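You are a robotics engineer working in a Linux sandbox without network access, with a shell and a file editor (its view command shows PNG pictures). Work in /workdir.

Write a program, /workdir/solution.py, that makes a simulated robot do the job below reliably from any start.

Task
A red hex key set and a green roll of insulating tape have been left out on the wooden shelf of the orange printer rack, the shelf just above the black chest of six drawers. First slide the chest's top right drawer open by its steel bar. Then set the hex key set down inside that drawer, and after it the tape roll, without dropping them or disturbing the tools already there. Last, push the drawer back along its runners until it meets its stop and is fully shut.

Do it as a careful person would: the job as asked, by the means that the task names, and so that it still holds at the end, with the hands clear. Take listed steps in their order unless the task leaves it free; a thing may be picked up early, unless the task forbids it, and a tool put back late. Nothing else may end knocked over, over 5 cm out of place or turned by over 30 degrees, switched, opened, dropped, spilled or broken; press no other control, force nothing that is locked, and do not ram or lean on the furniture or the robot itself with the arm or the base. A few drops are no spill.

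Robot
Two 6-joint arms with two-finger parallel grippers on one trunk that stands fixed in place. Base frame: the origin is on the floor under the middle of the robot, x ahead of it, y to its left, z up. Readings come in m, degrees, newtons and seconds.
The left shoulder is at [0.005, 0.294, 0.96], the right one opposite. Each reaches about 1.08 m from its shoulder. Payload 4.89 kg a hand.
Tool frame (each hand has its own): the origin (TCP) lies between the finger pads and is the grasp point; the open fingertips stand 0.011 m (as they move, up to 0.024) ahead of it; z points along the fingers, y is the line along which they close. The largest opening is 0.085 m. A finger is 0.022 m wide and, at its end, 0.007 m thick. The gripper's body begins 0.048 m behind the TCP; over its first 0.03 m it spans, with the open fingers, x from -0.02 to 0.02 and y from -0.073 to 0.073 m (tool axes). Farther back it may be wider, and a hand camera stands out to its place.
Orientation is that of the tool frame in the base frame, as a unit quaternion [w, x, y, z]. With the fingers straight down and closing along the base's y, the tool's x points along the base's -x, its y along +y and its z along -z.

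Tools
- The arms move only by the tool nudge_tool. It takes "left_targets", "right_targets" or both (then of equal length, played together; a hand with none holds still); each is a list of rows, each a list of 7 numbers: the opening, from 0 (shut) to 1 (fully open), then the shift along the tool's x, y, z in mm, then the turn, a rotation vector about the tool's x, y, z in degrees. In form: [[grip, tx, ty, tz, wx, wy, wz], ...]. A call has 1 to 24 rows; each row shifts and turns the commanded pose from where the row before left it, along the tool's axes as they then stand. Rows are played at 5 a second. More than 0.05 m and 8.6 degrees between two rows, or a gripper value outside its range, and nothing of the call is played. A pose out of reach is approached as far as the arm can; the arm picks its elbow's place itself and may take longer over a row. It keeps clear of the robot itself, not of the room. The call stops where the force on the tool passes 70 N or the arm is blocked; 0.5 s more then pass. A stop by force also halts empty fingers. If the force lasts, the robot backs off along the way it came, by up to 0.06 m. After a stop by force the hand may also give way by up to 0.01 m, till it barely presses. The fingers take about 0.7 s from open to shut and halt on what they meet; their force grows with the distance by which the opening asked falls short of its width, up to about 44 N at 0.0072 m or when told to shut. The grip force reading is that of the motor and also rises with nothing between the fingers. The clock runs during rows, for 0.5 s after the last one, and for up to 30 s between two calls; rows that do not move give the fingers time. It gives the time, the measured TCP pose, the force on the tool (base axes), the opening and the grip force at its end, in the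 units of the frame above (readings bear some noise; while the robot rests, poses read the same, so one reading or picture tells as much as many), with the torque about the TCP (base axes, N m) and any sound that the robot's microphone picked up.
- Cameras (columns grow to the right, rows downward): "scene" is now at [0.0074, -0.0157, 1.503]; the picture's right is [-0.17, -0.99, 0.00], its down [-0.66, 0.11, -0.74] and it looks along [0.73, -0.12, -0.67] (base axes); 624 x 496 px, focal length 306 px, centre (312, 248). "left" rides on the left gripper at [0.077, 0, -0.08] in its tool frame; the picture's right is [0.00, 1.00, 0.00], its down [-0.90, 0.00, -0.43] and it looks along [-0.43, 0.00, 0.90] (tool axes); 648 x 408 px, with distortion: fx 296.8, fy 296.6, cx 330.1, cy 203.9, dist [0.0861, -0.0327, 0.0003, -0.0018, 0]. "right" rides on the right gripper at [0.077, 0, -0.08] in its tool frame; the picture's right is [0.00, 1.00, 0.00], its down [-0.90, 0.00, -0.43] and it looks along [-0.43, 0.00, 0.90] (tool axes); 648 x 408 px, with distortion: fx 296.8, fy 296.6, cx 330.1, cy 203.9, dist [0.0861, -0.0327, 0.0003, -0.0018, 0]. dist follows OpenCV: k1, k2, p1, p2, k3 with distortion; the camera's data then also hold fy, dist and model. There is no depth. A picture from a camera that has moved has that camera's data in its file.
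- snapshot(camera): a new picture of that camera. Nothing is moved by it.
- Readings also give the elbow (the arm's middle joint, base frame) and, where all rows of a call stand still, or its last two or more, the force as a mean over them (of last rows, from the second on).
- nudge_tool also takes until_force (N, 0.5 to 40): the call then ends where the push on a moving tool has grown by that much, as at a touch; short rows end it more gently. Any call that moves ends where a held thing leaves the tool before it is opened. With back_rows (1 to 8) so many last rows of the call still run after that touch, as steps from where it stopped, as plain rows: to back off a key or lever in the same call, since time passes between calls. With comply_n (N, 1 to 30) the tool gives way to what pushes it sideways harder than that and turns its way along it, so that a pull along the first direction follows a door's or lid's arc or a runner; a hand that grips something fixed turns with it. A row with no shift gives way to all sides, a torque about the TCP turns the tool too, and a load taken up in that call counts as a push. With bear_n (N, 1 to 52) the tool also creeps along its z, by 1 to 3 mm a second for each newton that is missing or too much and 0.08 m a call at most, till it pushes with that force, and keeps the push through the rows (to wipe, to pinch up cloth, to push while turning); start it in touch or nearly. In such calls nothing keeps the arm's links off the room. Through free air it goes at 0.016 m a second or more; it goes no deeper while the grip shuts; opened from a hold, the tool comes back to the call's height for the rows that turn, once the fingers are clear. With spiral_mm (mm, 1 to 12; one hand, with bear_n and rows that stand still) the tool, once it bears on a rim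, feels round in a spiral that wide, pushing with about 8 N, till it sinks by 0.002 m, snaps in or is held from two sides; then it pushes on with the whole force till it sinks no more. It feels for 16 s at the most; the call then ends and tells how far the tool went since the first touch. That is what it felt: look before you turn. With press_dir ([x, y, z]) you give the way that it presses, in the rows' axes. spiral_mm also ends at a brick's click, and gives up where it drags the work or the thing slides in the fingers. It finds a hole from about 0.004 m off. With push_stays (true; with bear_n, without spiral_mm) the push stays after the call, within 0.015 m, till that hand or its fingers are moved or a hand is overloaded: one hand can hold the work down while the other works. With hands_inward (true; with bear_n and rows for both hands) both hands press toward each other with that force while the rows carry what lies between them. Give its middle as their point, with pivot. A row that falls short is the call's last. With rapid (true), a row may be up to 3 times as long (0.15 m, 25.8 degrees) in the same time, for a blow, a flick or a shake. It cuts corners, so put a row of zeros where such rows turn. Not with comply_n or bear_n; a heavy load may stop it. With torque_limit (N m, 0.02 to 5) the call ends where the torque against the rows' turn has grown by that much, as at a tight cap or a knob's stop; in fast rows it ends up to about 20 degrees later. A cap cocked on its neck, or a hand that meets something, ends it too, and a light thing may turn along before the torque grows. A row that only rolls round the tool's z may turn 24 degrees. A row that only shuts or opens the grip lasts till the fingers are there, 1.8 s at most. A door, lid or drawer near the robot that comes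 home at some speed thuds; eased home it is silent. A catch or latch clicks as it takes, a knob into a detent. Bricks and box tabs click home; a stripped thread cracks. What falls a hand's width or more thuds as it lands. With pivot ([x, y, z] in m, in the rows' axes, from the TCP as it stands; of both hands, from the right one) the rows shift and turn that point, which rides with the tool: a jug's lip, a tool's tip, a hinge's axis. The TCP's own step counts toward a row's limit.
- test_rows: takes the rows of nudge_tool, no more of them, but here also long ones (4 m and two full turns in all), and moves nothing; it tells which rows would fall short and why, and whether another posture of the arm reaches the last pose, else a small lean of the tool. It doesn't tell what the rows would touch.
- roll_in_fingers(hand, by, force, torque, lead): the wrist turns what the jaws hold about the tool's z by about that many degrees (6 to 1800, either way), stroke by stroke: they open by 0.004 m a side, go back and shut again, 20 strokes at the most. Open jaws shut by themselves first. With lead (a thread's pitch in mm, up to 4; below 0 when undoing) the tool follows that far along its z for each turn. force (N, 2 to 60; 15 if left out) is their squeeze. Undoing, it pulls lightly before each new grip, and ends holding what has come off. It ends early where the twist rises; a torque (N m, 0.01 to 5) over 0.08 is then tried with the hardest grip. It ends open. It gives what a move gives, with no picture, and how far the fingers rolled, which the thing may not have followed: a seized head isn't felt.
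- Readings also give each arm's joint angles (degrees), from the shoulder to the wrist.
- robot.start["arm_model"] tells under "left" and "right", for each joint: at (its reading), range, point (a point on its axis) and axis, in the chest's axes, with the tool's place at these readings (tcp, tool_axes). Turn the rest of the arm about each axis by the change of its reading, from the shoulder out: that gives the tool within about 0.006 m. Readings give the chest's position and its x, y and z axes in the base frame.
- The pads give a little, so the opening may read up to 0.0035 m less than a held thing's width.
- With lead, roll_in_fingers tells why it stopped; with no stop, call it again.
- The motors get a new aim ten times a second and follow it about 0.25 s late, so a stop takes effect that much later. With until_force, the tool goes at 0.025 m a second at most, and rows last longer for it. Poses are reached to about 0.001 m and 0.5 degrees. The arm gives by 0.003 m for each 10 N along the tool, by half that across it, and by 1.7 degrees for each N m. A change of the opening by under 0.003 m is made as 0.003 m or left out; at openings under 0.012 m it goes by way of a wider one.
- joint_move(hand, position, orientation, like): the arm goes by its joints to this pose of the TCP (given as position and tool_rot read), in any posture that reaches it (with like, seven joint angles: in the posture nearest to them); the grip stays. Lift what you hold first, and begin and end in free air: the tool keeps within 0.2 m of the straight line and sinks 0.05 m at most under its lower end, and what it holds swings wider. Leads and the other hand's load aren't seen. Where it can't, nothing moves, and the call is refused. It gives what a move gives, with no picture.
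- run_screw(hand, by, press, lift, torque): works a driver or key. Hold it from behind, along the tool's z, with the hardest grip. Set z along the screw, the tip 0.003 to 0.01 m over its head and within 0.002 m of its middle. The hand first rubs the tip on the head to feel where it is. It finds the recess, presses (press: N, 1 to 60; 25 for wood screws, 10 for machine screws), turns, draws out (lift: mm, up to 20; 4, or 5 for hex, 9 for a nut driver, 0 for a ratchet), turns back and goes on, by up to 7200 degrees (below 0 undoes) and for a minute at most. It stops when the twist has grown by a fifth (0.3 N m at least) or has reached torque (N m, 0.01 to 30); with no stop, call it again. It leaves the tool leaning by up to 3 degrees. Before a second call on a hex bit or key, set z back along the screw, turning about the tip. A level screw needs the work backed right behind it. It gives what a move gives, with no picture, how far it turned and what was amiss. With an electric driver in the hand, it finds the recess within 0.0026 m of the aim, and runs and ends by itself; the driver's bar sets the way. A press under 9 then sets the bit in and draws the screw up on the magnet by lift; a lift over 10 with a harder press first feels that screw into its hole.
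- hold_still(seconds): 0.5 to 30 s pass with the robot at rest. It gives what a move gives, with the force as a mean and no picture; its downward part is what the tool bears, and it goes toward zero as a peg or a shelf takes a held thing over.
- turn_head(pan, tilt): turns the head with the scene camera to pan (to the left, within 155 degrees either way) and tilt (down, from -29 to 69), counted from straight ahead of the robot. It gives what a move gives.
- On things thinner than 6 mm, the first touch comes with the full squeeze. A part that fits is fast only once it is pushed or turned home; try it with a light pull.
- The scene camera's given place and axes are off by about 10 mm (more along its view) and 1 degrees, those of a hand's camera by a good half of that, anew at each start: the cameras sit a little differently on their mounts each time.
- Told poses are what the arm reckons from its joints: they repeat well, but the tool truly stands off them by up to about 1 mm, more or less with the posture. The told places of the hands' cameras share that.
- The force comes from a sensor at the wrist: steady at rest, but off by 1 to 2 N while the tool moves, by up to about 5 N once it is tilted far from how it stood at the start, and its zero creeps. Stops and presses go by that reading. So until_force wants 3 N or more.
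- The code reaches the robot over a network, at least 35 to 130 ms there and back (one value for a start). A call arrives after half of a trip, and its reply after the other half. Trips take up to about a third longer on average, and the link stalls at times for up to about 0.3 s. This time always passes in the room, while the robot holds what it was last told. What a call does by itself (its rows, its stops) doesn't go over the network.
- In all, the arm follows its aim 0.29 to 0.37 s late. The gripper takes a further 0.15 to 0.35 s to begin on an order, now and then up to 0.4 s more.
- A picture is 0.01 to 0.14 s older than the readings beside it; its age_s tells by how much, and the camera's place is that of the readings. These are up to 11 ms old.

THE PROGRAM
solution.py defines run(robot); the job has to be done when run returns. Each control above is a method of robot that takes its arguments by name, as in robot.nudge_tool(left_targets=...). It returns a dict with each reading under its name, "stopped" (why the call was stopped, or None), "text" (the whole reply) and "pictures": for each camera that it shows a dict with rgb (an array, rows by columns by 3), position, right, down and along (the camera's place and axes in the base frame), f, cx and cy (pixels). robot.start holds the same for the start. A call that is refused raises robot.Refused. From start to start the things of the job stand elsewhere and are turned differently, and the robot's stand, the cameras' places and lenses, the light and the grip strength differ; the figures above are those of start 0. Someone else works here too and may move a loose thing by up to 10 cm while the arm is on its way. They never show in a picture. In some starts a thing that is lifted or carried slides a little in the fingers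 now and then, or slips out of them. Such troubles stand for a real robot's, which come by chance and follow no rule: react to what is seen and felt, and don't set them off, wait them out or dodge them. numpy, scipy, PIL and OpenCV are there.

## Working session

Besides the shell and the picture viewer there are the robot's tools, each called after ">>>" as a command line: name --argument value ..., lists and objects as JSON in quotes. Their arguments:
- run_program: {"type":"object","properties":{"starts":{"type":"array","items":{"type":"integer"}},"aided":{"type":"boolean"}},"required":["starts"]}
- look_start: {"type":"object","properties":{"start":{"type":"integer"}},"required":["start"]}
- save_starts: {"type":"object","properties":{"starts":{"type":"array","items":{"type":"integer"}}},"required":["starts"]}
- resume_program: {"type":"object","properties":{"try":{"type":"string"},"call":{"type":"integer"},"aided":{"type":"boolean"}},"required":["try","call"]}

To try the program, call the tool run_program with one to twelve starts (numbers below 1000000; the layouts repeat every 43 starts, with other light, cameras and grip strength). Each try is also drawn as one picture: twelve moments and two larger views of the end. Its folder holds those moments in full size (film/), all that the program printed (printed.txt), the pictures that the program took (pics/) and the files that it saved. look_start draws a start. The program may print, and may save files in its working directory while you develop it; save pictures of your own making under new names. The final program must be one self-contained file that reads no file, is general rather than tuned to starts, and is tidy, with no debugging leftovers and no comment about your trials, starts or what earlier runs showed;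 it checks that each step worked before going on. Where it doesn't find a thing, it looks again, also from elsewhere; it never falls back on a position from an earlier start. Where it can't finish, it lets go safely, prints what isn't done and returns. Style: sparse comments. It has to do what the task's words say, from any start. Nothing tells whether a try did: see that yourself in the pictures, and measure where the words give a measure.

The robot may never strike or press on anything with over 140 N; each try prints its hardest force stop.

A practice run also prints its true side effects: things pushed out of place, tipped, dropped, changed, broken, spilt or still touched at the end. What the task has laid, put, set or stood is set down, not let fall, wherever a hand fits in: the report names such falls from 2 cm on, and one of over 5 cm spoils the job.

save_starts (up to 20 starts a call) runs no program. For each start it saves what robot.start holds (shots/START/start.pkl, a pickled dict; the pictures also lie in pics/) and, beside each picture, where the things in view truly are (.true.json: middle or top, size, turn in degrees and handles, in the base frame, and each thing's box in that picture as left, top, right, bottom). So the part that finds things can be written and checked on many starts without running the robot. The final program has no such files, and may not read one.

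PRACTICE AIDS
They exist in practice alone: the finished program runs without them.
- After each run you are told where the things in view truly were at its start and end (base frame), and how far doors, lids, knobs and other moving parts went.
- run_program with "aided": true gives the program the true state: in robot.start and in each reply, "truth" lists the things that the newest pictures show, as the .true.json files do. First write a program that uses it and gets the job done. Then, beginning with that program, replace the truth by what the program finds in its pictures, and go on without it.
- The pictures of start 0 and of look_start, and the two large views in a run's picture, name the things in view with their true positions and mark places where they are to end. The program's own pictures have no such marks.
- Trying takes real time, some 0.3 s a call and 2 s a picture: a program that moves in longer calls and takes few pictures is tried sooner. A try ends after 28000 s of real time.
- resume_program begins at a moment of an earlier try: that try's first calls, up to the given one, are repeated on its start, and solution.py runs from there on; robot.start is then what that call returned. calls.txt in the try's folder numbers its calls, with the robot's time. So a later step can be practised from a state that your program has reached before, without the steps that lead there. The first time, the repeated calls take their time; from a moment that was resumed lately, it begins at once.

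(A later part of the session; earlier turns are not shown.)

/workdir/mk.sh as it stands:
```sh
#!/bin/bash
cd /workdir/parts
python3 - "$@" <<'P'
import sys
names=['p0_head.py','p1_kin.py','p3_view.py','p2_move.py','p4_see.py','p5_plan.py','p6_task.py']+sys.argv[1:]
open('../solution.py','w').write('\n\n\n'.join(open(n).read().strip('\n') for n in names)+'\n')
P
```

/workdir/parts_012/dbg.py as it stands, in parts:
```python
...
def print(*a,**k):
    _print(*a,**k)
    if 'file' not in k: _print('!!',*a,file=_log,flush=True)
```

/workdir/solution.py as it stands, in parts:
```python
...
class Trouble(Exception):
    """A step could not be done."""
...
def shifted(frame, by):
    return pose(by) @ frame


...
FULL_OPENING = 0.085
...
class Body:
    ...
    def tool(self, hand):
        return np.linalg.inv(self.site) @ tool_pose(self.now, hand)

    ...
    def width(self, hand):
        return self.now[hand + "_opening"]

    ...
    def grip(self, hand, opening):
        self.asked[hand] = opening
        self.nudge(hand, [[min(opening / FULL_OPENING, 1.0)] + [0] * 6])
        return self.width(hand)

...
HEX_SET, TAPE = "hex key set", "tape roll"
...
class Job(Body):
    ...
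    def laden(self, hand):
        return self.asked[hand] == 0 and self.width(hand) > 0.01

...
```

>>> run_program --starts '[1032,1036,1042,1043,1047,1049,1055,1058,1062,1064,1050,1060]' --aided false

```text
start 1032: the program ran to its end; ended at 210 s after 85 calls; force stops 0; side effects: none; picture: runs/018_start1032/film.png
truly, at the start (base frame, m): top right drawer middle [0.945, -0.195, 0.718], slid to 0.0 (shut 0.0, open 0.33); hex key set middle [0.82, 0.25, 0.959], turned 0.0 degrees; insulating tape middle [0.828, 0.107, 0.954], turned -103.0 degrees; printer eleven door middle [0.78, -0.168, 1.165], turned to 0.0 degrees (shut 0.0, open 125.0); printer eleven print key middle [0.779, -0.199, 1.369], slid to -0.0 (shut 0.0, open 0.002); printer eleven bed key middle [0.779, -0.173, 1.369], slid to -0.0 (shut 0.0, open 0.002); printer eleven load key middle [0.779, -0.147, 1.369], slid to -0.0 (shut 0.0, open 0.002); printer eleven power switch middle [0.783, -0.341, 0.968], turned to 9.0 degrees (shut -9.0, open 9.0); left feeder slot dial middle [0.783, -0.272, 1.458], turned to 150.0 degrees (shut 0.0, open 150.0); right feeder slot dial middle [0.788, -0.461, 1.458], turned to 0.0 degrees (shut 0.0, open 150.0); pen pot middle [0.946, -0.186, 1.224], turned -87.0 degrees
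truly, at the end (base frame, m): top right drawer middle [0.945, -0.195, 0.718], slid to -0.0 (shut 0.0, open 0.33); hex key set middle [0.929, -0.035, 0.696], turned 60.0 degrees; insulating tape middle [0.943, -0.141, 0.691], turned -104.0 degrees; cross screwdriver middle [0.887, -0.305, 0.697], turned -94.0 degrees; printer eleven power switch middle [0.783, -0.341, 0.968], turned to 9.0 degrees (shut -9.0, open 9.0); middle right drawer middle [0.945, -0.195, 0.57], slid to 0.0 (shut 0.0, open 0.33); glue stick middle [1.027, -0.245, 0.73], turned -90.0 degrees; pliers middle [1.022, -0.071, 0.69], turned -90.0 degrees; filament spool middle [0.825, -0.519, 0.66], turned 180.0 degrees; printer eleven door middle [0.78, -0.168, 1.165], turned to 0.0 degrees (shut 0.0, open 125.0); bottom right drawer middle [0.945, -0.195, 0.422], slid to 0.0 (shut 0.0, open 0.33); torch middle [1.137, -0.195, 0.704], turned -90.0 degrees
truly, parts that move: top right drawer slides from 0 (shut) to 330 (open) mm: 0 at the start, 0 to 309.4 on the way, -0 at the end; printer eleven door turns from 0 (shut) to 125 (open) degrees: 0 at the start, 0 to 0 on the way, 0 at the end; printer eleven print key slides from 0 (shut) to 2 (open) mm: -0 at the start, -0 to -0 on the way, -0 at the end; printer eleven bed key slides from 0 (shut) to 2 (open) mm: -0 at the start, -0 to -0 on the way, -0 at the end; printer eleven load key slides from 0 (shut) to 2 (open) mm: -0 at the start, -0 to -0 on the way, -0 at the end; printer eleven power switch turns from -9 (shut) to 9 (open) degrees: 9 at the start, 9 to 9 on the way, 9 at the end; left feeder slot dial turns from 0 (shut) to 150 (open) degrees: 150 at the start, 150 to 150 on the way, 150 at the end; right feeder slot dial turns from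 0 (shut) to 150 (open) degrees: 0 at the start, 0 to 0 on the way, 0 at the end

start 1036: the program ran to its end; ended at 208 s after 87 calls; force stops 0; side effects: none; picture: runs/018_start1036/film.png
truly, at the start (base frame, m): top right drawer middle [0.895, -0.244, 0.718], slid to 0.0 (shut 0.0, open 0.33); hex key set middle [0.77, 0.2, 0.959], turned 0.0 degrees; insulating tape middle [0.792, 0.116, 0.954], turned -62.0 degrees; printer eleven door middle [0.73, -0.218, 1.165], turned to 0.0 degrees (shut 0.0, open 125.0); printer eleven print key middle [0.729, -0.249, 1.369], slid to -0.0 (shut 0.0, open 0.002); printer eleven bed key middle [0.729, -0.223, 1.369], slid to -0.0 (shut 0.0, open 0.002); printer eleven load key middle [0.729, -0.197, 1.369], slid to -0.0 (shut 0.0, open 0.002); printer eleven power switch middle [0.733, -0.391, 0.968], turned to 9.0 degrees (shut -9.0, open 9.0); pen pot middle [0.896, -0.236, 1.224], turned -87.0 degrees; build plate middle [0.917, -0.215, 1.18], turned -90.0 degrees; printer eleven print bed middle [0.929, -0.215, 1.165], slid to 0.088 (shut 0.0, open 0.215)
truly, at the end (base frame, m): top right drawer middle [0.895, -0.244, 0.718], slid to -0.0 (shut 0.0, open 0.33); hex key set middle [0.878, -0.087, 0.696], turned 60.0 degrees; insulating tape middle [0.877, -0.193, 0.691], turned -167.0 degrees; cross screwdriver middle [0.837, -0.355, 0.697], turned -94.0 degrees; printer eleven power switch middle [0.733, -0.391, 0.968], turned to 9.0 degrees (shut -9.0, open 9.0); middle right drawer middle [0.895, -0.244, 0.57], slid to 0.0 (shut 0.0, open 0.33); glue stick middle [0.977, -0.295, 0.73], turned -90.0 degrees; pliers middle [0.972, -0.121, 0.69], turned -90.0 degrees;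 filament spool middle [0.775, -0.569, 0.66], turned 180.0 degrees; printer eleven door middle [0.73, -0.218, 1.165], turned to 0.0 degrees (shut 0.0, open 125.0); bottom right drawer middle [0.895, -0.244, 0.422], slid to 0.0 (shut 0.0, open 0.33); torch middle [1.087, -0.244, 0.704], turned -90.0 degrees
truly, parts that move: top right drawer slides from 0 (shut) to 330 (open) mm: 0 at the start, 0 to 309.5 on the way, -0 at the end; printer eleven door turns from 0 (shut) to 125 (open) degrees: 0 at the start, 0 to 0 on the way, 0 at the end; printer eleven print key slides from 0 (shut) to 2 (open) mm: -0 at the start, -0 to -0 on the way, -0 at the end; printer eleven bed key slides from 0 (shut) to 2 (open) mm: -0 at the start, -0 to -0 on the way, -0 at the end; printer eleven load key slides from 0 (shut) to 2 (open) mm: -0 at the start, -0 to -0 on the way, -0 at the end; printer eleven power switch turns from -9 (shut) to 9 (open) degrees: 9 at the start, 9 to 9 on the way, 9 at the end; printer eleven print bed slides from 0 (shut) to 215 (open) mm: 88 at the start, 88 to 88 on the way, 88 at the end; printer twelve door turns from 0 (shut) to 125 (open) degrees: 0 at the start, 0 to 0 on the way, 0 at the end

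start 1042: the program ran to its end; ended at 186 s after 82 calls; force stops 0; side effects: none; picture: runs/018_start1042/film.png
truly, at the start (base frame, m): top right drawer middle [1.018, 0.106, 0.718], slid to 0.0 (shut 0.0, open 0.33); hex key set middle [0.615, 0.332, 0.959], turned 45.0 degrees; insulating tape middle [0.704, 0.318, 0.954], turned -123.0 degrees; adhesive can spray button middle [0.375, 0.573, 1.211], slid to -0.0 (shut 0.0, open 0.003); filament coil middle [0.506, 0.524, 1.029], turned -45.0 degrees; filament spool middle [0.503, 0.522, 0.977], turned -5.0 degrees; alcohol spray bottle middle [0.681, 0.513, 1.095], turned -53.0 degrees; adhesive spray can middle [0.375, 0.573, 1.071], turned -45.0 degrees; printed brace middle [0.862, 0.354, 1.046], turned -45.0 degrees; dryer dry key middle [0.808, 0.486, 0.985], slid to -0.0 (shut 0.0, open 0.002); clear plastic bag middle [0.578, 0.634, 0.954]
truly, at the end (base frame, m): top right drawer middle [1.018, 0.106, 0.718], slid to 0.0 (shut 0.0, open 0.33); hex key set middle [0.988, 0.133, 0.696], turned -15.0 degrees; insulating tape middle [0.891, 0.209, 0.691], turned -123.0 degrees; cross screwdriver middle [1.055, -0.012, 0.697], turned -49.0 degrees; printer eleven power switch middle [1.007, -0.112, 0.968], turned to 9.0 degrees (shut -9.0, open 9.0); printer eleven door middle [0.883, 0.008, 1.165], turned to 0.0 degrees (shut 0.0, open 125.0); middle right drawer middle [1.018, 0.106, 0.57], slid to 0.0 (shut 0.0, open 0.33); glue stick middle [1.111, 0.129, 0.73], turned -45.0 degrees; pliers middle [0.985, 0.248, 0.69], turned -45.0 degrees; filament spool middle [1.162, -0.208, 0.66], turned -135.0 degrees; bottom right drawer middle [1.018, 0.106, 0.422], slid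 to 0.0 (shut 0.0, open 0.33)
truly, parts that move: top right drawer slides from 0 (shut) to 330 (open) mm: 0 at the start, 0 to 309.5 on the way, 0 at the end; adhesive can spray button slides from 0 (shut) to 3 (open) mm: -0 at the start, -0 to -0 on the way, -0 at the end; dryer dry key slides from 0 (shut) to 2 (open) mm: -0 at the start, -0 to -0 on the way, -0 at the end; printer eleven power switch turns from -9 (shut) to 9 (open) degrees: 9 at the start, 9 to 9 on the way, 9 at the end; printer eleven door turns from 0 (shut) to 125 (open) degrees: 0 at the start, 0 to 0 on the way, 0 at the end; printer eleven print bed slides from 0 (shut) to 215 (open) mm: 88 at the start, 88 to 88 on the way, 88 at the end; middle right drawer slides from 0 (shut) to 330 (open) mm: 0 at the start, 0 to 0 on the way, 0 at the end; bottom right drawer slides from 0 (shut) to 330 (open) mm: 0 at the start, 0 to 0 on the way, 0 at the end

start 1043: the program ran to its end; ended at 189 s after 82 calls; force stops 0; side effects: none; picture: runs/018_start1043/film.png
truly, at the start (base frame, m): top right drawer middle [1.045, -0.645, 0.718], slid to 0.0 (shut 0.0, open 0.33); hex key set middle [0.92, -0.2, 0.959], turned 0.0 degrees; insulating tape middle [0.898, -0.315, 0.954], turned -92.0 degrees
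truly, at the end (base frame, m): top right drawer middle [1.045, -0.645, 0.718], slid to 0.0 (shut 0.0, open 0.33); hex key set middle [1.012, -0.557, 0.696], turned 120.0 degrees; insulating tape middle [1.073, -0.786, 0.691], turned -122.0 degrees; printer eleven power switch middle [0.883, -0.791, 0.968], turned to 9.0 degrees (shut -9.0, open 9.0); middle right drawer middle [1.045, -0.645, 0.57], slid to 0.0 (shut 0.0, open 0.33); filament spool middle [0.925, -0.969, 0.66], turned 180.0 degrees; bottom right drawer middle [1.045, -0.645, 0.422], slid to 0.0 (shut 0.0, open 0.33); printer eleven door middle [0.88, -0.618, 1.165], turned to 0.0 degrees (shut 0.0, open 125.0); taped foam apron middle [0.767, -1.08, 0.92], its own corners [[0.653, -0.9, 0.877], [0.653, -1.26, 0.878], [0.885, -1.26, 0.948], [0.885, -0.9, 0.948]], 97% lying open
truly, parts that move: top right drawer slides from 0 (shut) to 330 (open) mm: 0 at the start, 0 to 309 on the way, 0 at the end; printer eleven door turns from 0 (shut) to 125 (open) degrees: 0 at the start, 0 to 0 on the way, 0 at the end; middle right drawer slides from 0 (shut) to 330 (open) mm: 0 at the start, 0 to 0 on the way, 0 at the end; bottom right drawer slides from 0 (shut) to 330 (open) mm: 0 at the start, 0 to 0 on the way, 0 at the end; spray trigger turns from 0 (shut) to 24 (open) degrees: -0 at the start, -0 to -0 on the way, -0 at the end; printer eleven load key slides from 0 (shut) to 2 (open) mm: -0 at the start, -0 to -0 on the way, -0 at the end; adhesive can spray button slides from 0 (shut) to 3 (open) mm: -0 at the start, -0 to -0 on the way, -0 at the end; dryer dry key slides from 0 (shut) to 2 (open) mm: -0 at the start, -0 to -0 on the way, -0 at the end

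start 1047: the program ran to its end; ended at 193 s after 83 calls; force stops 0; side effects: none; picture: runs/018_start1047/film.png
truly, at the start (base frame, m): top right drawer middle [1.089, 0.036, 0.718], slid to 0.0 (shut 0.0, open 0.33); hex key set middle [0.663, 0.289, 0.959], turned -142.0 degrees; insulating tape middle [0.793, 0.215, 0.954], turned 125.0 degrees; adhesive can spray button middle [0.445, 0.502, 1.211], slid to -0.0 (shut 0.0, open 0.003); adhesive spray can middle [0.445, 0.502, 1.071], turned -45.0 degrees; filament coil middle [0.576, 0.453, 1.029], turned -45.0 degrees; filament spool middle [0.574, 0.451, 0.977], turned -5.0 degrees; spray trigger middle [0.778, 0.408, 1.183], turned to -0.0 degrees (shut 0.0, open 24.0)
truly, at the end (base frame, m): top right drawer middle [1.089, 0.036, 0.718], slid to -0.0 (shut 0.0, open 0.33); hex key set middle [1.062, 0.062, 0.696], turned 165.0 degrees; insulating tape middle [0.963, 0.138, 0.691], turned 170.0 degrees; cross screwdriver middle [1.125, -0.083, 0.697], turned -49.0 degrees; printer eleven power switch middle [1.078, -0.182, 0.968], turned to 9.0 degrees (shut -9.0, open 9.0); printer eleven door middle [0.953, -0.062, 1.165], turned to 0.0 degrees (shut 0.0, open 125.0); middle right drawer middle [1.089, 0.036, 0.57], slid to 0.0 (shut 0.0, open 0.33); pliers middle [1.056, 0.178, 0.69], turned -45.0 degrees; glue stick middle [1.182, 0.059, 0.73], turned -45.0 degrees; filament spool middle [1.233, -0.278, 0.66], turned -135.0 degrees; bottom right drawer middle [1.089, 0.036, 0.422], slid to 0.0 (shut 0.0, open 0.33)
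truly, parts that move: top right drawer slides from 0 (shut) to 330 (open) mm: 0 at the start, 0 to 310.7 on the way, -0 at the end; adhesive can spray button slides from 0 (shut) to 3 (open) mm: -0 at the start, -0 to -0 on the way, -0 at the end; spray trigger turns from 0 (shut) to 24 (open) degrees: -0 at the start, -0 to -0 on the way, -0 at the end; printer eleven power switch turns from -9 (shut) to 9 (open) degrees: 9 at the start, 9 to 9 on the way, 9 at the end; printer eleven door turns from 0 (shut) to 125 (open) degrees: 0 at the start, 0 to 0 on the way, 0 at the end; middle right drawer slides from 0 (shut) to 330 (open) mm: 0 at the start, 0 to 0 on the way, 0 at the end; bottom right drawer slides from 0 (shut) to 330 (open) mm: 0 at the start, 0 to 0 on the way, 0 at the end; dryer dry key slides from 0 (shut) to 2 (open) mm: -0 at the start, -0 to -0 on the way, -0 at the end

start 1049: the program ran to its end; ended at 217 s after 87 calls; force stops 0; side effects: none; picture: runs/018_start1049/film.png
truly, at the start (base frame, m): top right drawer middle [1.045, 0.005, 0.718], slid to 0.0 (shut 0.0, open 0.33); hex key set middle [0.966, 0.449, 0.959], turned -139.0 degrees; insulating tape middle [0.92, 0.302, 0.954], turned -38.0 degrees; printer eleven door middle [0.88, 0.032, 1.165], turned to 0.0 degrees (shut 0.0, open 125.0)
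truly, at the end (base frame, m): top right drawer middle [1.045, 0.005, 0.718], slid to 0.0 (shut 0.0, open 0.33); hex key set middle [1.043, 0.044, 0.696], turned 120.0 degrees; insulating tape middle [1.03, 0.151, 0.691], turned 81.0 degrees; printer eleven power switch middle [0.883, -0.141, 0.968], turned to 9.0 degrees (shut -9.0, open 9.0); middle right drawer middle [1.045, 0.005, 0.57], slid to 0.0 (shut 0.0, open 0.33); glue stick middle [1.127, -0.045, 0.73], turned -90.0 degrees; pliers middle [1.122, 0.129, 0.69], turned -90.0 degrees; printer twelve door middle [0.884, -0.421, 1.165], turned to 0.0 degrees (shut 0.0, open 125.0); filament spool middle [0.925, -0.319, 0.66], turned 180.0 degrees; taped foam apron middle [0.767, -0.43, 0.92], its own corners [[0.653, -0.25, 0.877], [0.653, -0.61, 0.878], [0.885, -0.61, 0.948], [0.885, -0.25, 0.948]], 97% lying open; bottom right drawer middle [1.045, 0.005, 0.422], slid to 0.0 (shut 0.0, open 0.33); printer eleven door middle [0.88, 0.032, 1.165], turned to 0.0 degrees (shut 0.0, open 125.0); right feeder slot dial middle [0.888, -0.261, 1.458], turned to 0.0 degrees (shut 0.0, open 150.0); torch middle [1.237, 0.005, 0.704], turned -90.0 degrees
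truly, parts that move: top right drawer slides from 0 (shut) to 330 (open) mm: 0 at the start, 0 to 309.7 on the way, 0 at the end; printer eleven door turns from 0 (shut) to 125 (open) degrees: 0 at the start, 0 to 0 on the way, 0 at the end; printer twelve door turns from 0 (shut) to 125 (open) degrees: 0 at the start, 0 to 0 on the way, 0 at the end; printer eleven power switch turns from -9 (shut) to 9 (open) degrees: 9 at the start, 9 to 9 on the way, 9 at the end; printer eleven print bed slides from 0 (shut) to 215 (open) mm: 88 at the start, 88 to 88 on the way, 88 at the end; middle right drawer slides from 0 (shut) to 330 (open) mm: 0 at the start, 0 to 0 on the way, 0 at the end; bottom right drawer slides from 0 (shut) to 330 (open) mm: 0 at the start, 0 to 0 on the way, 0 at the end; printer eleven print key slides from 0 (shut) to 2 (open) mm: -0 at the start, -0 to -0 on the way, -0 at the end

start 1055: the program ran to its end; ended at 195 s after 82 calls; force stops 0; side effects: none; picture: runs/018_start1055/film.png
truly, at the start (base frame, m): top right drawer middle [1.089, 0.106, 0.718], slid to 0.0 (shut 0.0, open 0.33); hex key set middle [0.708, 0.344, 0.959], turned 63.0 degrees; insulating tape middle [0.808, 0.251, 0.954], turned 133.0 degrees; adhesive can spray button middle [0.445, 0.573, 1.211], slid to -0.0 (shut 0.0, open 0.003); adhesive spray can middle [0.445, 0.573, 1.071], turned -45.0 degrees; spray trigger middle [0.778, 0.479, 1.183], turned to -0.0 degrees (shut 0.0, open 24.0); filament coil middle [0.576, 0.524, 1.029], turned -45.0 degrees; filament spool middle [0.574, 0.522, 0.977], turned -5.0 degrees; alcohol spray bottle middle [0.752, 0.513, 1.095], turned -53.0 degrees
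truly, at the end (base frame, m): top right drawer middle [1.089, 0.106, 0.718], slid to -0.0 (shut 0.0, open 0.33); hex key set middle [0.964, 0.208, 0.696], turned 105.0 degrees; insulating tape middle [1.039, 0.134, 0.691], turned 133.0 degrees; cross screwdriver middle [1.125, -0.012, 0.697], turned -49.0 degrees; printer eleven power switch middle [1.077, -0.112, 0.968], turned to 9.0 degrees (shut -9.0, open 9.0); middle right drawer middle [1.089, 0.106, 0.57], slid to 0.0 (shut 0.0, open 0.33); glue stick middle [1.182, 0.129, 0.73], turned -45.0 degrees; pliers middle [1.056, 0.248, 0.69], turned -45.0 degrees; filament spool middle [1.233, -0.208, 0.66], turned -135.0 degrees; printer eleven door middle [0.953, 0.008, 1.165], turned to 0.0 degrees (shut 0.0, open 125.0); bottom right drawer middle [1.089, 0.106, 0.422], slid to 0.0 (shut 0.0, open 0.33)
truly, parts that move: top right drawer slides from 0 (shut) to 330 (open) mm: 0 at the start, 0 to 309.8 on the way, -0 at the end; adhesive can spray button slides from 0 (shut) to 3 (open) mm: -0 at the start, -0 to -0 on the way, -0 at the end; spray trigger turns from 0 (shut) to 24 (open) degrees: -0 at the start, -0 to -0 on the way, -0 at the end; printer eleven door turns from 0 (shut) to 125 (open) degrees: 0 at the start, 0 to 0 on the way, 0 at the end; printer eleven print bed slides from 0 (shut) to 215 (open) mm: 88 at the start, 88 to 88 on the way, 88 at the end; middle right drawer slides from 0 (shut) to 330 (open) mm: 0 at the start, 0 to 0 on the way, 0 at the end; bottom right drawer slides from 0 (shut) to 330 (open) mm: 0 at the start, 0 to 0 on the way, 0 at the end; dryer dry key slides from 0 (shut) to 2 (open) mm: -0 at the start, -0 to -0 on the way, -0 at the end

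start 1058: the program ran to its end; ended at 219 s after 91 calls; force stops 0; side effects: none; picture: runs/018_start1058/film.png
truly, at the start (base frame, m): top right drawer middle [1.045, -0.295, 0.718], slid to 0.0 (shut 0.0, open 0.33); insulating tape middle [0.899, 0.082, 0.954], turned 136.0 degrees; printer eleven door middle [0.88, -0.268, 1.165], turned to 0.0 degrees (shut 0.0, open 125.0); printer eleven power switch middle [0.883, -0.441, 0.968], turned to 9.0 degrees (shut -9.0, open 9.0); printer eleven print key middle [0.879, -0.299, 1.369], slid to -0.0 (shut 0.0, open 0.002); printer eleven bed key middle [0.879, -0.273, 1.369], slid to -0.0 (shut 0.0, open 0.002); printer eleven load key middle [0.879, -0.247, 1.369], slid to -0.0 (shut 0.0, open 0.002); left feeder slot dial middle [0.883, -0.372, 1.458], turned to 150.0 degrees (shut 0.0, open 150.0); pen pot middle [1.046, -0.286, 1.224], turned -87.0 degrees; printer twelve door middle [0.884, -0.721, 1.165], turned to 0.0 degrees (shut 0.0, open 125.0); right feeder slot dial middle [0.888, -0.561, 1.458], turned to 0.0 degrees (shut 0.0, open 150.0)
truly, at the end (base frame, m): top right drawer middle [1.045, -0.295, 0.718], slid to -0.0 (shut 0.0, open 0.33); hex key set middle [1.064, -0.284, 0.696], turned -83.0 degrees; insulating tape middle [1.029, -0.162, 0.691], turned -165.0 degrees; cross screwdriver middle [0.987, -0.405, 0.697], turned -94.0 degrees; printer eleven power switch middle [0.883, -0.441, 0.968], turned to 9.0 degrees (shut -9.0, open 9.0); middle right drawer middle [1.045, -0.295, 0.57], slid to 0.0 (shut 0.0, open 0.33); glue stick middle [1.127, -0.345, 0.73], turned -90.0 degrees; pliers middle [1.122, -0.171, 0.69], turned -90.0 degrees;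 filament spool middle [0.925, -0.619, 0.66], turned 180.0 degrees; printer eleven door middle [0.88, -0.268, 1.165], turned to 0.0 degrees (shut 0.0, open 125.0); bottom right drawer middle [1.045, -0.295, 0.422], slid to 0.0 (shut 0.0, open 0.33)
truly, parts that move: top right drawer slides from 0 (shut) to 330 (open) mm: 0 at the start, 0 to 309.7 on the way, -0 at the end; printer eleven door turns from 0 (shut) to 125 (open) degrees: 0 at the start, 0 to 0 on the way, 0 at the end; printer eleven power switch turns from -9 (shut) to 9 (open) degrees: 9 at the start, 9 to 9 on the way, 9 at the end; printer eleven print key slides from 0 (shut) to 2 (open) mm: -0 at the start, -0 to -0 on the way, -0 at the end; printer eleven bed key slides from 0 (shut) to 2 (open) mm: -0 at the start, -0 to -0 on the way, -0 at the end; printer eleven load key slides from 0 (shut) to 2 (open) mm: -0 at the start, -0 to -0 on the way, -0 at the end; left feeder slot dial turns from 0 (shut) to 150 (open) degrees: 150 at the start, 150 to 150 on the way, 150 at the end; printer twelve door turns from 0 (shut) to 125 (open) degrees: 0 at the start, 0 to 0 on the way, 0 at the end

start 1062: the program ran to its end; ended at 212 s after 86 calls; force stops 0; side effects: none; picture: runs/018_start1062/film.png
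truly, at the start (base frame, m): top right drawer middle [0.945, -0.195, 0.718], slid to 0.0 (shut 0.0, open 0.33); hex key set middle [0.866, 0.234, 0.959], turned 93.0 degrees; insulating tape middle [0.878, 0.112, 0.954], turned 113.0 degrees; printer eleven door middle [0.78, -0.168, 1.165], turned to 0.0 degrees (shut 0.0, open 125.0); printer eleven print key middle [0.779, -0.199, 1.369], slid to -0.0 (shut 0.0, open 0.002); printer eleven bed key middle [0.779, -0.173, 1.369], slid to -0.0 (shut 0.0, open 0.002); printer eleven load key middle [0.779, -0.147, 1.369], slid to -0.0 (shut 0.0, open 0.002); left feeder slot dial middle [0.783, -0.272, 1.458], turned to 150.0 degrees (shut 0.0, open 150.0); printer eleven power switch middle [0.783, -0.341, 0.968], turned to 9.0 degrees (shut -9.0, open 9.0); pen pot middle [0.946, -0.186, 1.224], turned -87.0 degrees
truly, at the end (base frame, m): top right drawer middle [0.945, -0.195, 0.718], slid to 0.0 (shut 0.0, open 0.33); hex key set middle [0.929, -0.137, 0.696], turned 121.0 degrees; insulating tape middle [0.93, -0.031, 0.691], turned -127.0 degrees; cross screwdriver middle [0.887, -0.305, 0.697], turned -94.0 degrees; printer eleven power switch middle [0.783, -0.341, 0.968], turned to 9.0 degrees (shut -9.0, open 9.0); middle right drawer middle [0.945, -0.195, 0.57], slid to 0.0 (shut 0.0, open 0.33); glue stick middle [1.027, -0.245, 0.73], turned -90.0 degrees; pliers middle [1.022, -0.071, 0.69], turned -90.0 degrees; filament spool middle [0.825, -0.519, 0.66], turned 180.0 degrees; printer eleven door middle [0.78, -0.168, 1.165], turned to 0.0 degrees (shut 0.0, open 125.0); bottom right drawer middle [0.945, -0.195, 0.422], slid to 0.0 (shut 0.0, open 0.33); torch middle [1.137, -0.195, 0.704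], turned -90.0 degrees
truly, parts that move: top right drawer slides from 0 (shut) to 330 (open) mm: 0 at the start, 0 to 309.4 on the way, 0 at the end; printer eleven door turns from 0 (shut) to 125 (open) degrees: 0 at the start, 0 to 0 on the way, 0 at the end; printer eleven print key slides from 0 (shut) to 2 (open) mm: -0 at the start, -0 to -0 on the way, -0 at the end; printer eleven bed key slides from 0 (shut) to 2 (open) mm: -0 at the start, -0 to -0 on the way, -0 at the end; printer eleven load key slides from 0 (shut) to 2 (open) mm: -0 at the start, -0 to -0 on the way, -0 at the end; left feeder slot dial turns from 0 (shut) to 150 (open) degrees: 150 at the start, 150 to 150 on the way, 150 at the end; printer eleven power switch turns from -9 (shut) to 9 (open) degrees: 9 at the start, 9 to 9 on the way, 9 at the end; printer eleven print bed slides from 0 (shut) to 215 (open) mm: 88 at the start, 88 to 88 on the way, 88 at the end

start 1064: the program ran to its end; ended at 199 s after 88 calls; force stops 0; side effects: none; picture: runs/018_start1064/film.png
truly, at the start (base frame, m): top right drawer middle [0.695, 1.045, 0.718], slid to 0.0 (shut 0.0, open 0.33); hex key set middle [0.24, 0.966, 0.959], turned 95.0 degrees; insulating tape middle [0.328, 0.963, 0.954], turned -72.0 degrees
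truly, at the end (base frame, m): top right drawer middle [0.695, 1.045, 0.718], slid to -0.0 (shut 0.0, open 0.33); hex key set middle [0.534, 1.027, 0.696], turned 150.0 degrees; middle right drawer middle [0.695, 1.045, 0.57], slid to 0.0 (shut 0.0, open 0.33); glue stick middle [0.745, 1.127, 0.73], turned 0.0 degrees; pliers middle [0.571, 1.122, 0.69], turned 0.0 degrees; filament spool middle [1.019, 0.925, 0.66], turned -90.0 degrees; printer eleven door middle [0.668, 0.88, 1.165], turned to 0.0 degrees (shut 0.0, open 125.0); bottom right drawer middle [0.695, 1.045, 0.422], slid to 0.0 (shut 0.0, open 0.33); torch middle [0.694, 1.237, 0.704], turned 0.0 degrees
truly, parts that move: top right drawer slides from 0 (shut) to 330 (open) mm: 0 at the start, 0 to 307.3 on the way, -0 at the end; printer eleven door turns from 0 (shut) to 125 (open) degrees: 0 at the start, 0 to 0 on the way, 0 at the end; middle right drawer slides from 0 (shut) to 330 (open) mm: 0 at the start, 0 to 0 on the way, 0 at the end; bottom right drawer slides from 0 (shut) to 330 (open) mm: 0 at the start, 0 to 0 on the way, 0 at the end; dryer lid turns from 0 (shut) to 100 (open) degrees: -0 at the start, -0 to -0 on the way, -0 at the end; adhesive can spray button slides from 0 (shut) to 3 (open) mm: -0 at the start, -0 to -0 on the way, -0 at the end; top left drawer slides from 0 (shut) to 330 (open) mm: 0 at the start, 0 to 0 on the way, 0 at the end; dryer dry key slides from 0 (shut) to 2 (open) mm: -0 at the start, -0 to -0 on the way, -0 at the end

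start 1050: the program ran to its end; ended at 216 s after 90 calls; force stops 0; side effects: none; picture: runs/018_start1050/film.png
truly, at the start (base frame, m): top right drawer middle [0.945, -0.495, 0.718], slid to 0.0 (shut 0.0, open 0.33); hex key set middle [0.809, -0.067, 0.959], turned -46.0 degrees; insulating tape middle [0.88, -0.209, 0.954], turned -166.0 degrees; printer eleven door middle [0.78, -0.468, 1.165], turned to 0.0 degrees (shut 0.0, open 125.0); printer eleven load key middle [0.779, -0.447, 1.369], slid to -0.0 (shut 0.0, open 0.002); left feeder slot dial middle [0.783, -0.572, 1.458], turned to 150.0 degrees (shut 0.0, open 150.0); printer eleven power switch middle [0.783, -0.641, 0.968], turned to 9.0 degrees (shut -9.0, open 9.0); pen pot middle [0.946, -0.486, 1.224], turned -87.0 degrees; build plate middle [0.967, -0.465, 1.18], turned -90.0 degrees; printer twelve door middle [0.784, -0.921, 1.165], turned to 0.0 degrees (shut 0.0, open 125.0); printer eleven print bed middle [0.979, -0.465, 1.165], slid to 0.088 (shut 0.0, open 0.215)
truly, at the end (base frame, m): top right drawer middle [0.945, -0.495, 0.718], slid to 0.0 (shut 0.0, open 0.33); hex key set middle [0.94, -0.331, 0.696], turned -60.0 degrees; insulating tape middle [0.942, -0.438, 0.691], turned 150.0 degrees; cross screwdriver middle [0.887, -0.605, 0.697], turned -94.0 degrees; middle right drawer middle [0.945, -0.495, 0.57], slid to 0.0 (shut 0.0, open 0.33); glue stick middle [1.027, -0.545, 0.73], turned -90.0 degrees; filament spool middle [0.825, -0.819, 0.66], turned 180.0 degrees; adhesive spray can middle [0.82, 0.29, 1.071], turned -90.0 degrees; pliers middle [1.022, -0.371, 0.69], turned -90.0 degrees; printer eleven door middle [0.78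, -0.468, 1.165], turned to 0.0 degrees (shut 0.0, open 125.0); filament spool middle [0.875, 0.163, 0.977], turned -50.0 degrees; bottom right drawer middle [0.945, -0.495, 0.422], slid to 0.0 (shut 0.0, open 0.33); filament coil middle [0.878, 0.163, 1.029], turned -90.0 degrees; taped foam apron middle [0.667, -0.93, 0.92], its own corners [[0.553, -0.75, 0.877], [0.553, -1.11, 0.878], [0.785, -1.11, 0.948], [0.785, -0.75, 0.948]], 97% lying open
truly, parts that move: top right drawer slides from 0 (shut) to 330 (open) mm: 0 at the start, 0 to 290 on the way, 0 at the end; printer eleven door turns from 0 (shut) to 125 (open) degrees: 0 at the start, 0 to 0 on the way, 0 at the end; printer eleven load key slides from 0 (shut) to 2 (open) mm: -0 at the start, -0 to -0 on the way, -0 at the end; left feeder slot dial turns from 0 (shut) to 150 (open) degrees: 150 at the start, 150 to 150 on the way, 150 at the end; printer eleven power switch turns from -9 (shut) to 9 (open) degrees: 9 at the start, 9 to 9 on the way, 9 at the end; printer twelve door turns from 0 (shut) to 125 (open) degrees: 0 at the start, 0 to 0 on the way, 0 at the end; printer eleven print bed slides from 0 (shut) to 215 (open) mm: 88 at the start, 88 to 88 on the way, 88 at the end; middle right drawer slides from 0 (shut) to 330 (open) mm: 0 at the start, 0 to 0 on the way, 0 at the end

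start 1060: the program ran to its end; ended at 220 s after 89 calls; force stops 0; side effects: none; picture: runs/018_start1060/film.png
truly, at the start (base frame, m): top right drawer middle [0.845, -0.195, 0.718], slid to 0.0 (shut 0.0, open 0.33); hex key set middle [0.72, 0.269, 0.959], turned -11.0 degrees; insulating tape middle [0.742, 0.104, 0.954], turned -51.0 degrees; printer eleven door middle [0.68, -0.168, 1.165], turned to 0.0 degrees (shut 0.0, open 125.0); printer eleven print key middle [0.679, -0.199, 1.369], slid to -0.0 (shut 0.0, open 0.002); printer eleven bed key middle [0.679, -0.173, 1.369], slid to -0.0 (shut 0.0, open 0.002); printer eleven load key middle [0.679, -0.147, 1.369], slid to -0.0 (shut 0.0, open 0.002); printer eleven power switch middle [0.683, -0.341, 0.968], turned to 9.0 degrees (shut -9.0, open 9.0); pen pot middle [0.846, -0.186, 1.224], turned -87.0 degrees; build plate middle [0.867, -0.165, 1.18], turned -90.0 degrees
truly, at the end (base frame, m): top right drawer middle [0.845, -0.195, 0.718], slid to -0.0 (shut 0.0, open 0.33); hex key set middle [0.813, -0.033, 0.696], turned 60.0 degrees; insulating tape middle [0.828, -0.139, 0.691], turned -81.0 degrees; cross screwdriver middle [0.787, -0.305, 0.697], turned -94.0 degrees; printer eleven power switch middle [0.683, -0.341, 0.968], turned to 9.0 degrees (shut -9.0, open 9.0); middle right drawer middle [0.845, -0.195, 0.57], slid to 0.0 (shut 0.0, open 0.33); glue stick middle [0.927, -0.245, 0.73], turned -90.0 degrees; pliers middle [0.922, -0.071, 0.69], turned -90.0 degrees; filament spool middle [0.725, -0.519, 0.66], turned 180.0 degrees; bottom right drawer middle [0.845, -0.195, 0.422], slid to 0.0 (shut 0.0, open 0.33); printer eleven door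 middle [0.68, -0.168, 1.165], turned to 0.0 degrees (shut 0.0, open 125.0); torch middle [1.037, -0.195, 0.704], turned -90.0 degrees
truly, parts that move: top right drawer slides from 0 (shut) to 330 (open) mm: 0 at the start, 0 to 309.1 on the way, -0 at the end; printer eleven door turns from 0 (shut) to 125 (open) degrees: 0 at the start, 0 to 0 on the way, 0 at the end; printer eleven print key slides from 0 (shut) to 2 (open) mm: -0 at the start, -0 to -0 on the way, -0 at the end; printer eleven bed key slides from 0 (shut) to 2 (open) mm: -0 at the start, -0 to -0 on the way, -0 at the end; printer eleven load key slides from 0 (shut) to 2 (open) mm: -0 at the start, -0 to -0 on the way, -0 at the end; printer eleven power switch turns from -9 (shut) to 9 (open) degrees: 9 at the start, 9 to 9 on the way, 9 at the end; printer twelve door turns from 0 (shut) to 125 (open) degrees: 0 at the start, 0 to 0 on the way, 0 at the end; printer eleven print bed slides from 0 (shut) to 215 (open) mm: 88 at the start, 88 to 88 on the way, 88 at the end
```

```bash
cd /workdir && cat runs/018_start*/printed.txt | head; python3 - <<'E'
import glob
from PIL import Image,ImageDraw
S=(1064,1043,1058)
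W=Image.new('RGB',(648*2,408*len(S)))
for r,s in enumerate(S):
    fs=sorted(f for f in glob.glob('runs/018_start%d/pics/*.png'%s) if not f.split('/')[-1].startswith('000'))
    print(s,[f.split('/')[-1][:-4] for f in fs])
    for c,f in enumerate((fs[2],fs[-2])):
        im=Image.open(f).convert('RGB');ImageDraw.Draw(im).text((5,5),'%d %s'%(s,f.split('/')[-1]),fill='yellow');W.paste(im,(648*c,408*r))
W.save('v/end.png')
E
```

```text
1064 ['003_left', '031_left', '035_left', '039_left', '043_left', '045_left', '048_left', '060_left', '064_left', '066_left', '069_left', '071_left', '083_left', '087_left']
1043 ['003_right', '029_right', '033_right', '035_right', '039_right', '042_right', '045_right', '057_right', '061_right', '063_right', '066_right', '068_right', '080_right', '083_right']
1058 ['002_right', '030_right', '033_right', '036_left', '043_left', '045_left', '049_left', '052_left', '054_left', '068_left', '070_left', '073_left', '075_left', '077_left', '090_left', '095_right']
```

View /workdir/v/end.png

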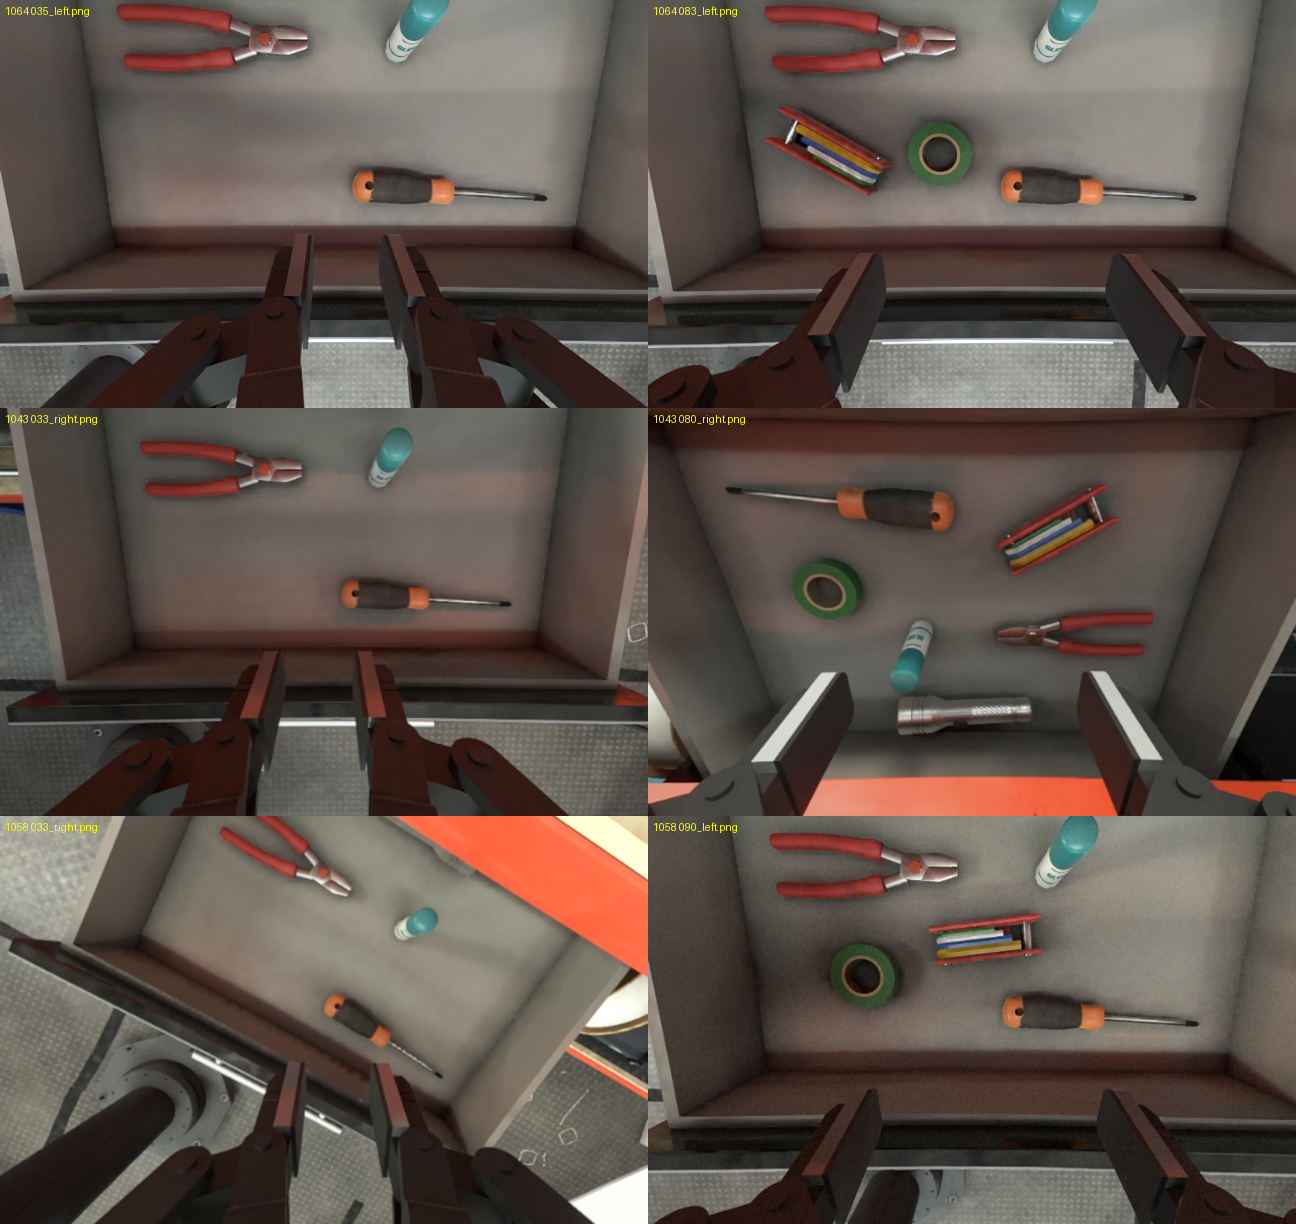

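```bash
cd /workdir && cp solution.py solution_018.py && cat > parts/dbg3.py <<'E'
_r=Job.reach;_n={}
def _reach(self,hand,poses,*a):
    if self.laden(hand) and len(poses)>20:
        k=HEX_SET if self.width(hand)<0.045 else TAPE
        _n[k]=_n.get(k,0)+1
        if _n[k]==1:
            _r(self,hand,[shifted(self.tool(hand),0.012*Z)])
            self.grip(hand,FULL_OPENING);self.grip(hand,0)
            raise Trouble('injected: left the tool')
        if _n[k]==2:
            _r(self,hand,poses[:16],*a)
            raise Trouble('injected: blocked')
    return _r(self,hand,poses,*a)
Job.reach=_reach
E
./mk.sh dbg3.py
```

```text
(no output)
```

>>> run_program --starts '[1032,1055]' --aided true

```text
start 1032: the program ran to its end; ended at 384 s after 169 calls; force stops 0; side effects: none; picture: runs/019_start1032/film.png
truly, at the start (base frame, m): top right drawer middle [0.945, -0.195, 0.718], slid to 0.0 (shut 0.0, open 0.33); hex key set middle [0.82, 0.25, 0.959], turned 0.0 degrees; insulating tape middle [0.828, 0.107, 0.954], turned -103.0 degrees; printer eleven door middle [0.78, -0.168, 1.165], turned to 0.0 degrees (shut 0.0, open 125.0); printer eleven print key middle [0.779, -0.199, 1.369], slid to -0.0 (shut 0.0, open 0.002); printer eleven bed key middle [0.779, -0.173, 1.369], slid to -0.0 (shut 0.0, open 0.002); printer eleven load key middle [0.779, -0.147, 1.369], slid to -0.0 (shut 0.0, open 0.002); printer eleven power switch middle [0.783, -0.341, 0.968], turned to 9.0 degrees (shut -9.0, open 9.0); left feeder slot dial middle [0.783, -0.272, 1.458], turned to 150.0 degrees (shut 0.0, open 150.0); right feeder slot dial middle [0.788, -0.461, 1.458], turned to 0.0 degrees (shut 0.0, open 150.0); pen pot middle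 [0.946, -0.186, 1.224], turned -87.0 degrees
truly, at the end (base frame, m): top right drawer middle [0.945, -0.195, 0.718], slid to -0.0 (shut 0.0, open 0.33); hex key set middle [0.942, -0.143, 0.696], turned -60.0 degrees; insulating tape middle [0.927, -0.036, 0.691], turned 15.0 degrees; cross screwdriver middle [0.887, -0.305, 0.697], turned -94.0 degrees; printer eleven power switch middle [0.783, -0.341, 0.968], turned to 9.0 degrees (shut -9.0, open 9.0); middle right drawer middle [0.945, -0.195, 0.57], slid to 0.0 (shut 0.0, open 0.33); glue stick middle [1.027, -0.245, 0.73], turned -90.0 degrees; pliers middle [1.022, -0.071, 0.69], turned -90.0 degrees; filament spool middle [0.825, -0.519, 0.66], turned 180.0 degrees; printer eleven door middle [0.78, -0.168, 1.165], turned to 0.0 degrees (shut 0.0, open 125.0); bottom right drawer middle [0.945, -0.195, 0.422], slid to 0.0 (shut 0.0, open 0.33); torch middle [1.137, -0.195, 0.704], turned -90.0 degrees
truly, parts that move: top right drawer slides from 0 (shut) to 330 (open) mm: 0 at the start, 0 to 308.1 on the way, -0 at the end; printer eleven door turns from 0 (shut) to 125 (open) degrees: 0 at the start, 0 to 0 on the way, 0 at the end; printer eleven print key slides from 0 (shut) to 2 (open) mm: -0 at the start, -0 to -0 on the way, -0 at the end; printer eleven bed key slides from 0 (shut) to 2 (open) mm: -0 at the start, -0 to -0 on the way, -0 at the end; printer eleven load key slides from 0 (shut) to 2 (open) mm: -0 at the start, -0 to -0 on the way, -0 at the end; printer eleven power switch turns from -9 (shut) to 9 (open) degrees: 9 at the start, 9 to 9 on the way, 9 at the end; left feeder slot dial turns from 0 (shut) to 150 (open) degrees: 150 at the start, 150 to 150 on the way, 150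 at the end; right feeder slot dial turns from 0 (shut) to 150 (open) degrees: 0 at the start, 0 to 0 on the way, 0 at the end
injected: left the tool
injected: blocked
injected: left the tool
injected: blocked

start 1055: the program ran to its end; ended at 326 s after 153 calls; force stops 0; side effects: none; picture: runs/019_start1055/film.png
truly, at the start (base frame, m): top right drawer middle [1.089, 0.106, 0.718], slid to 0.0 (shut 0.0, open 0.33); hex key set middle [0.708, 0.344, 0.959], turned 63.0 degrees; insulating tape middle [0.808, 0.251, 0.954], turned 133.0 degrees; adhesive can spray button middle [0.445, 0.573, 1.211], slid to -0.0 (shut 0.0, open 0.003); adhesive spray can middle [0.445, 0.573, 1.071], turned -45.0 degrees; spray trigger middle [0.778, 0.479, 1.183], turned to -0.0 degrees (shut 0.0, open 24.0); filament coil middle [0.576, 0.524, 1.029], turned -45.0 degrees; filament spool middle [0.574, 0.522, 0.977], turned -5.0 degrees; alcohol spray bottle middle [0.752, 0.513, 1.095], turned -53.0 degrees
truly, at the end (base frame, m): top right drawer middle [1.089, 0.106, 0.718], slid to -0.0 (shut 0.0, open 0.33); hex key set middle [0.964, 0.207, 0.696], turned 105.0 degrees; insulating tape middle [1.058, 0.156, 0.691], turned 90.0 degrees; cross screwdriver middle [1.125, -0.012, 0.697], turned -49.0 degrees; printer eleven power switch middle [1.077, -0.112, 0.968], turned to 9.0 degrees (shut -9.0, open 9.0); middle right drawer middle [1.089, 0.106, 0.57], slid to 0.0 (shut 0.0, open 0.33); glue stick middle [1.182, 0.129, 0.73], turned -45.0 degrees; pliers middle [1.056, 0.248, 0.69], turned -45.0 degrees; filament spool middle [1.233, -0.208, 0.66], turned -135.0 degrees; printer eleven door middle [0.953, 0.008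, 1.165], turned to 0.0 degrees (shut 0.0, open 125.0); bottom right drawer middle [1.089, 0.106, 0.422], slid to 0.0 (shut 0.0, open 0.33)
truly, parts that move: top right drawer slides from 0 (shut) to 330 (open) mm: 0 at the start, 0 to 310.2 on the way, -0 at the end; adhesive can spray button slides from 0 (shut) to 3 (open) mm: -0 at the start, -0 to -0 on the way, -0 at the end; spray trigger turns from 0 (shut) to 24 (open) degrees: -0 at the start, -0 to -0 on the way, -0 at the end; printer eleven door turns from 0 (shut) to 125 (open) degrees: 0 at the start, 0 to 0 on the way, 0 at the end; printer eleven print bed slides from 0 (shut) to 215 (open) mm: 88 at the start, 88 to 88 on the way, 88 at the end; middle right drawer slides from 0 (shut) to 330 (open) mm: 0 at the start, 0 to 0 on the way, 0 at the end; bottom right drawer slides from 0 (shut) to 330 (open) mm: 0 at the start, 0 to 0 on the way, 0 at the end; dryer dry key slides from 0 (shut) to 2 (open) mm: -0 at the start, -0 to -0 on the way, -0 at the end
injected: left the tool
injected: blocked
the tape roll slipped out of the fingers
injected: blocked
```

```bash
cd /workdir && ./mk.sh && md5sum solution.py solution_018.py runs/018_start1032/solution.py && grep -nE "injected|DBG|_truth|truth|pickle|open\(" solution.py
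```

```text
d00ecb5cf040af367a2c44ec3ab15200  solution.py
d00ecb5cf040af367a2c44ec3ab15200  solution_018.py
d00ecb5cf040af367a2c44ec3ab15200  runs/018_start1032/solution.py
```

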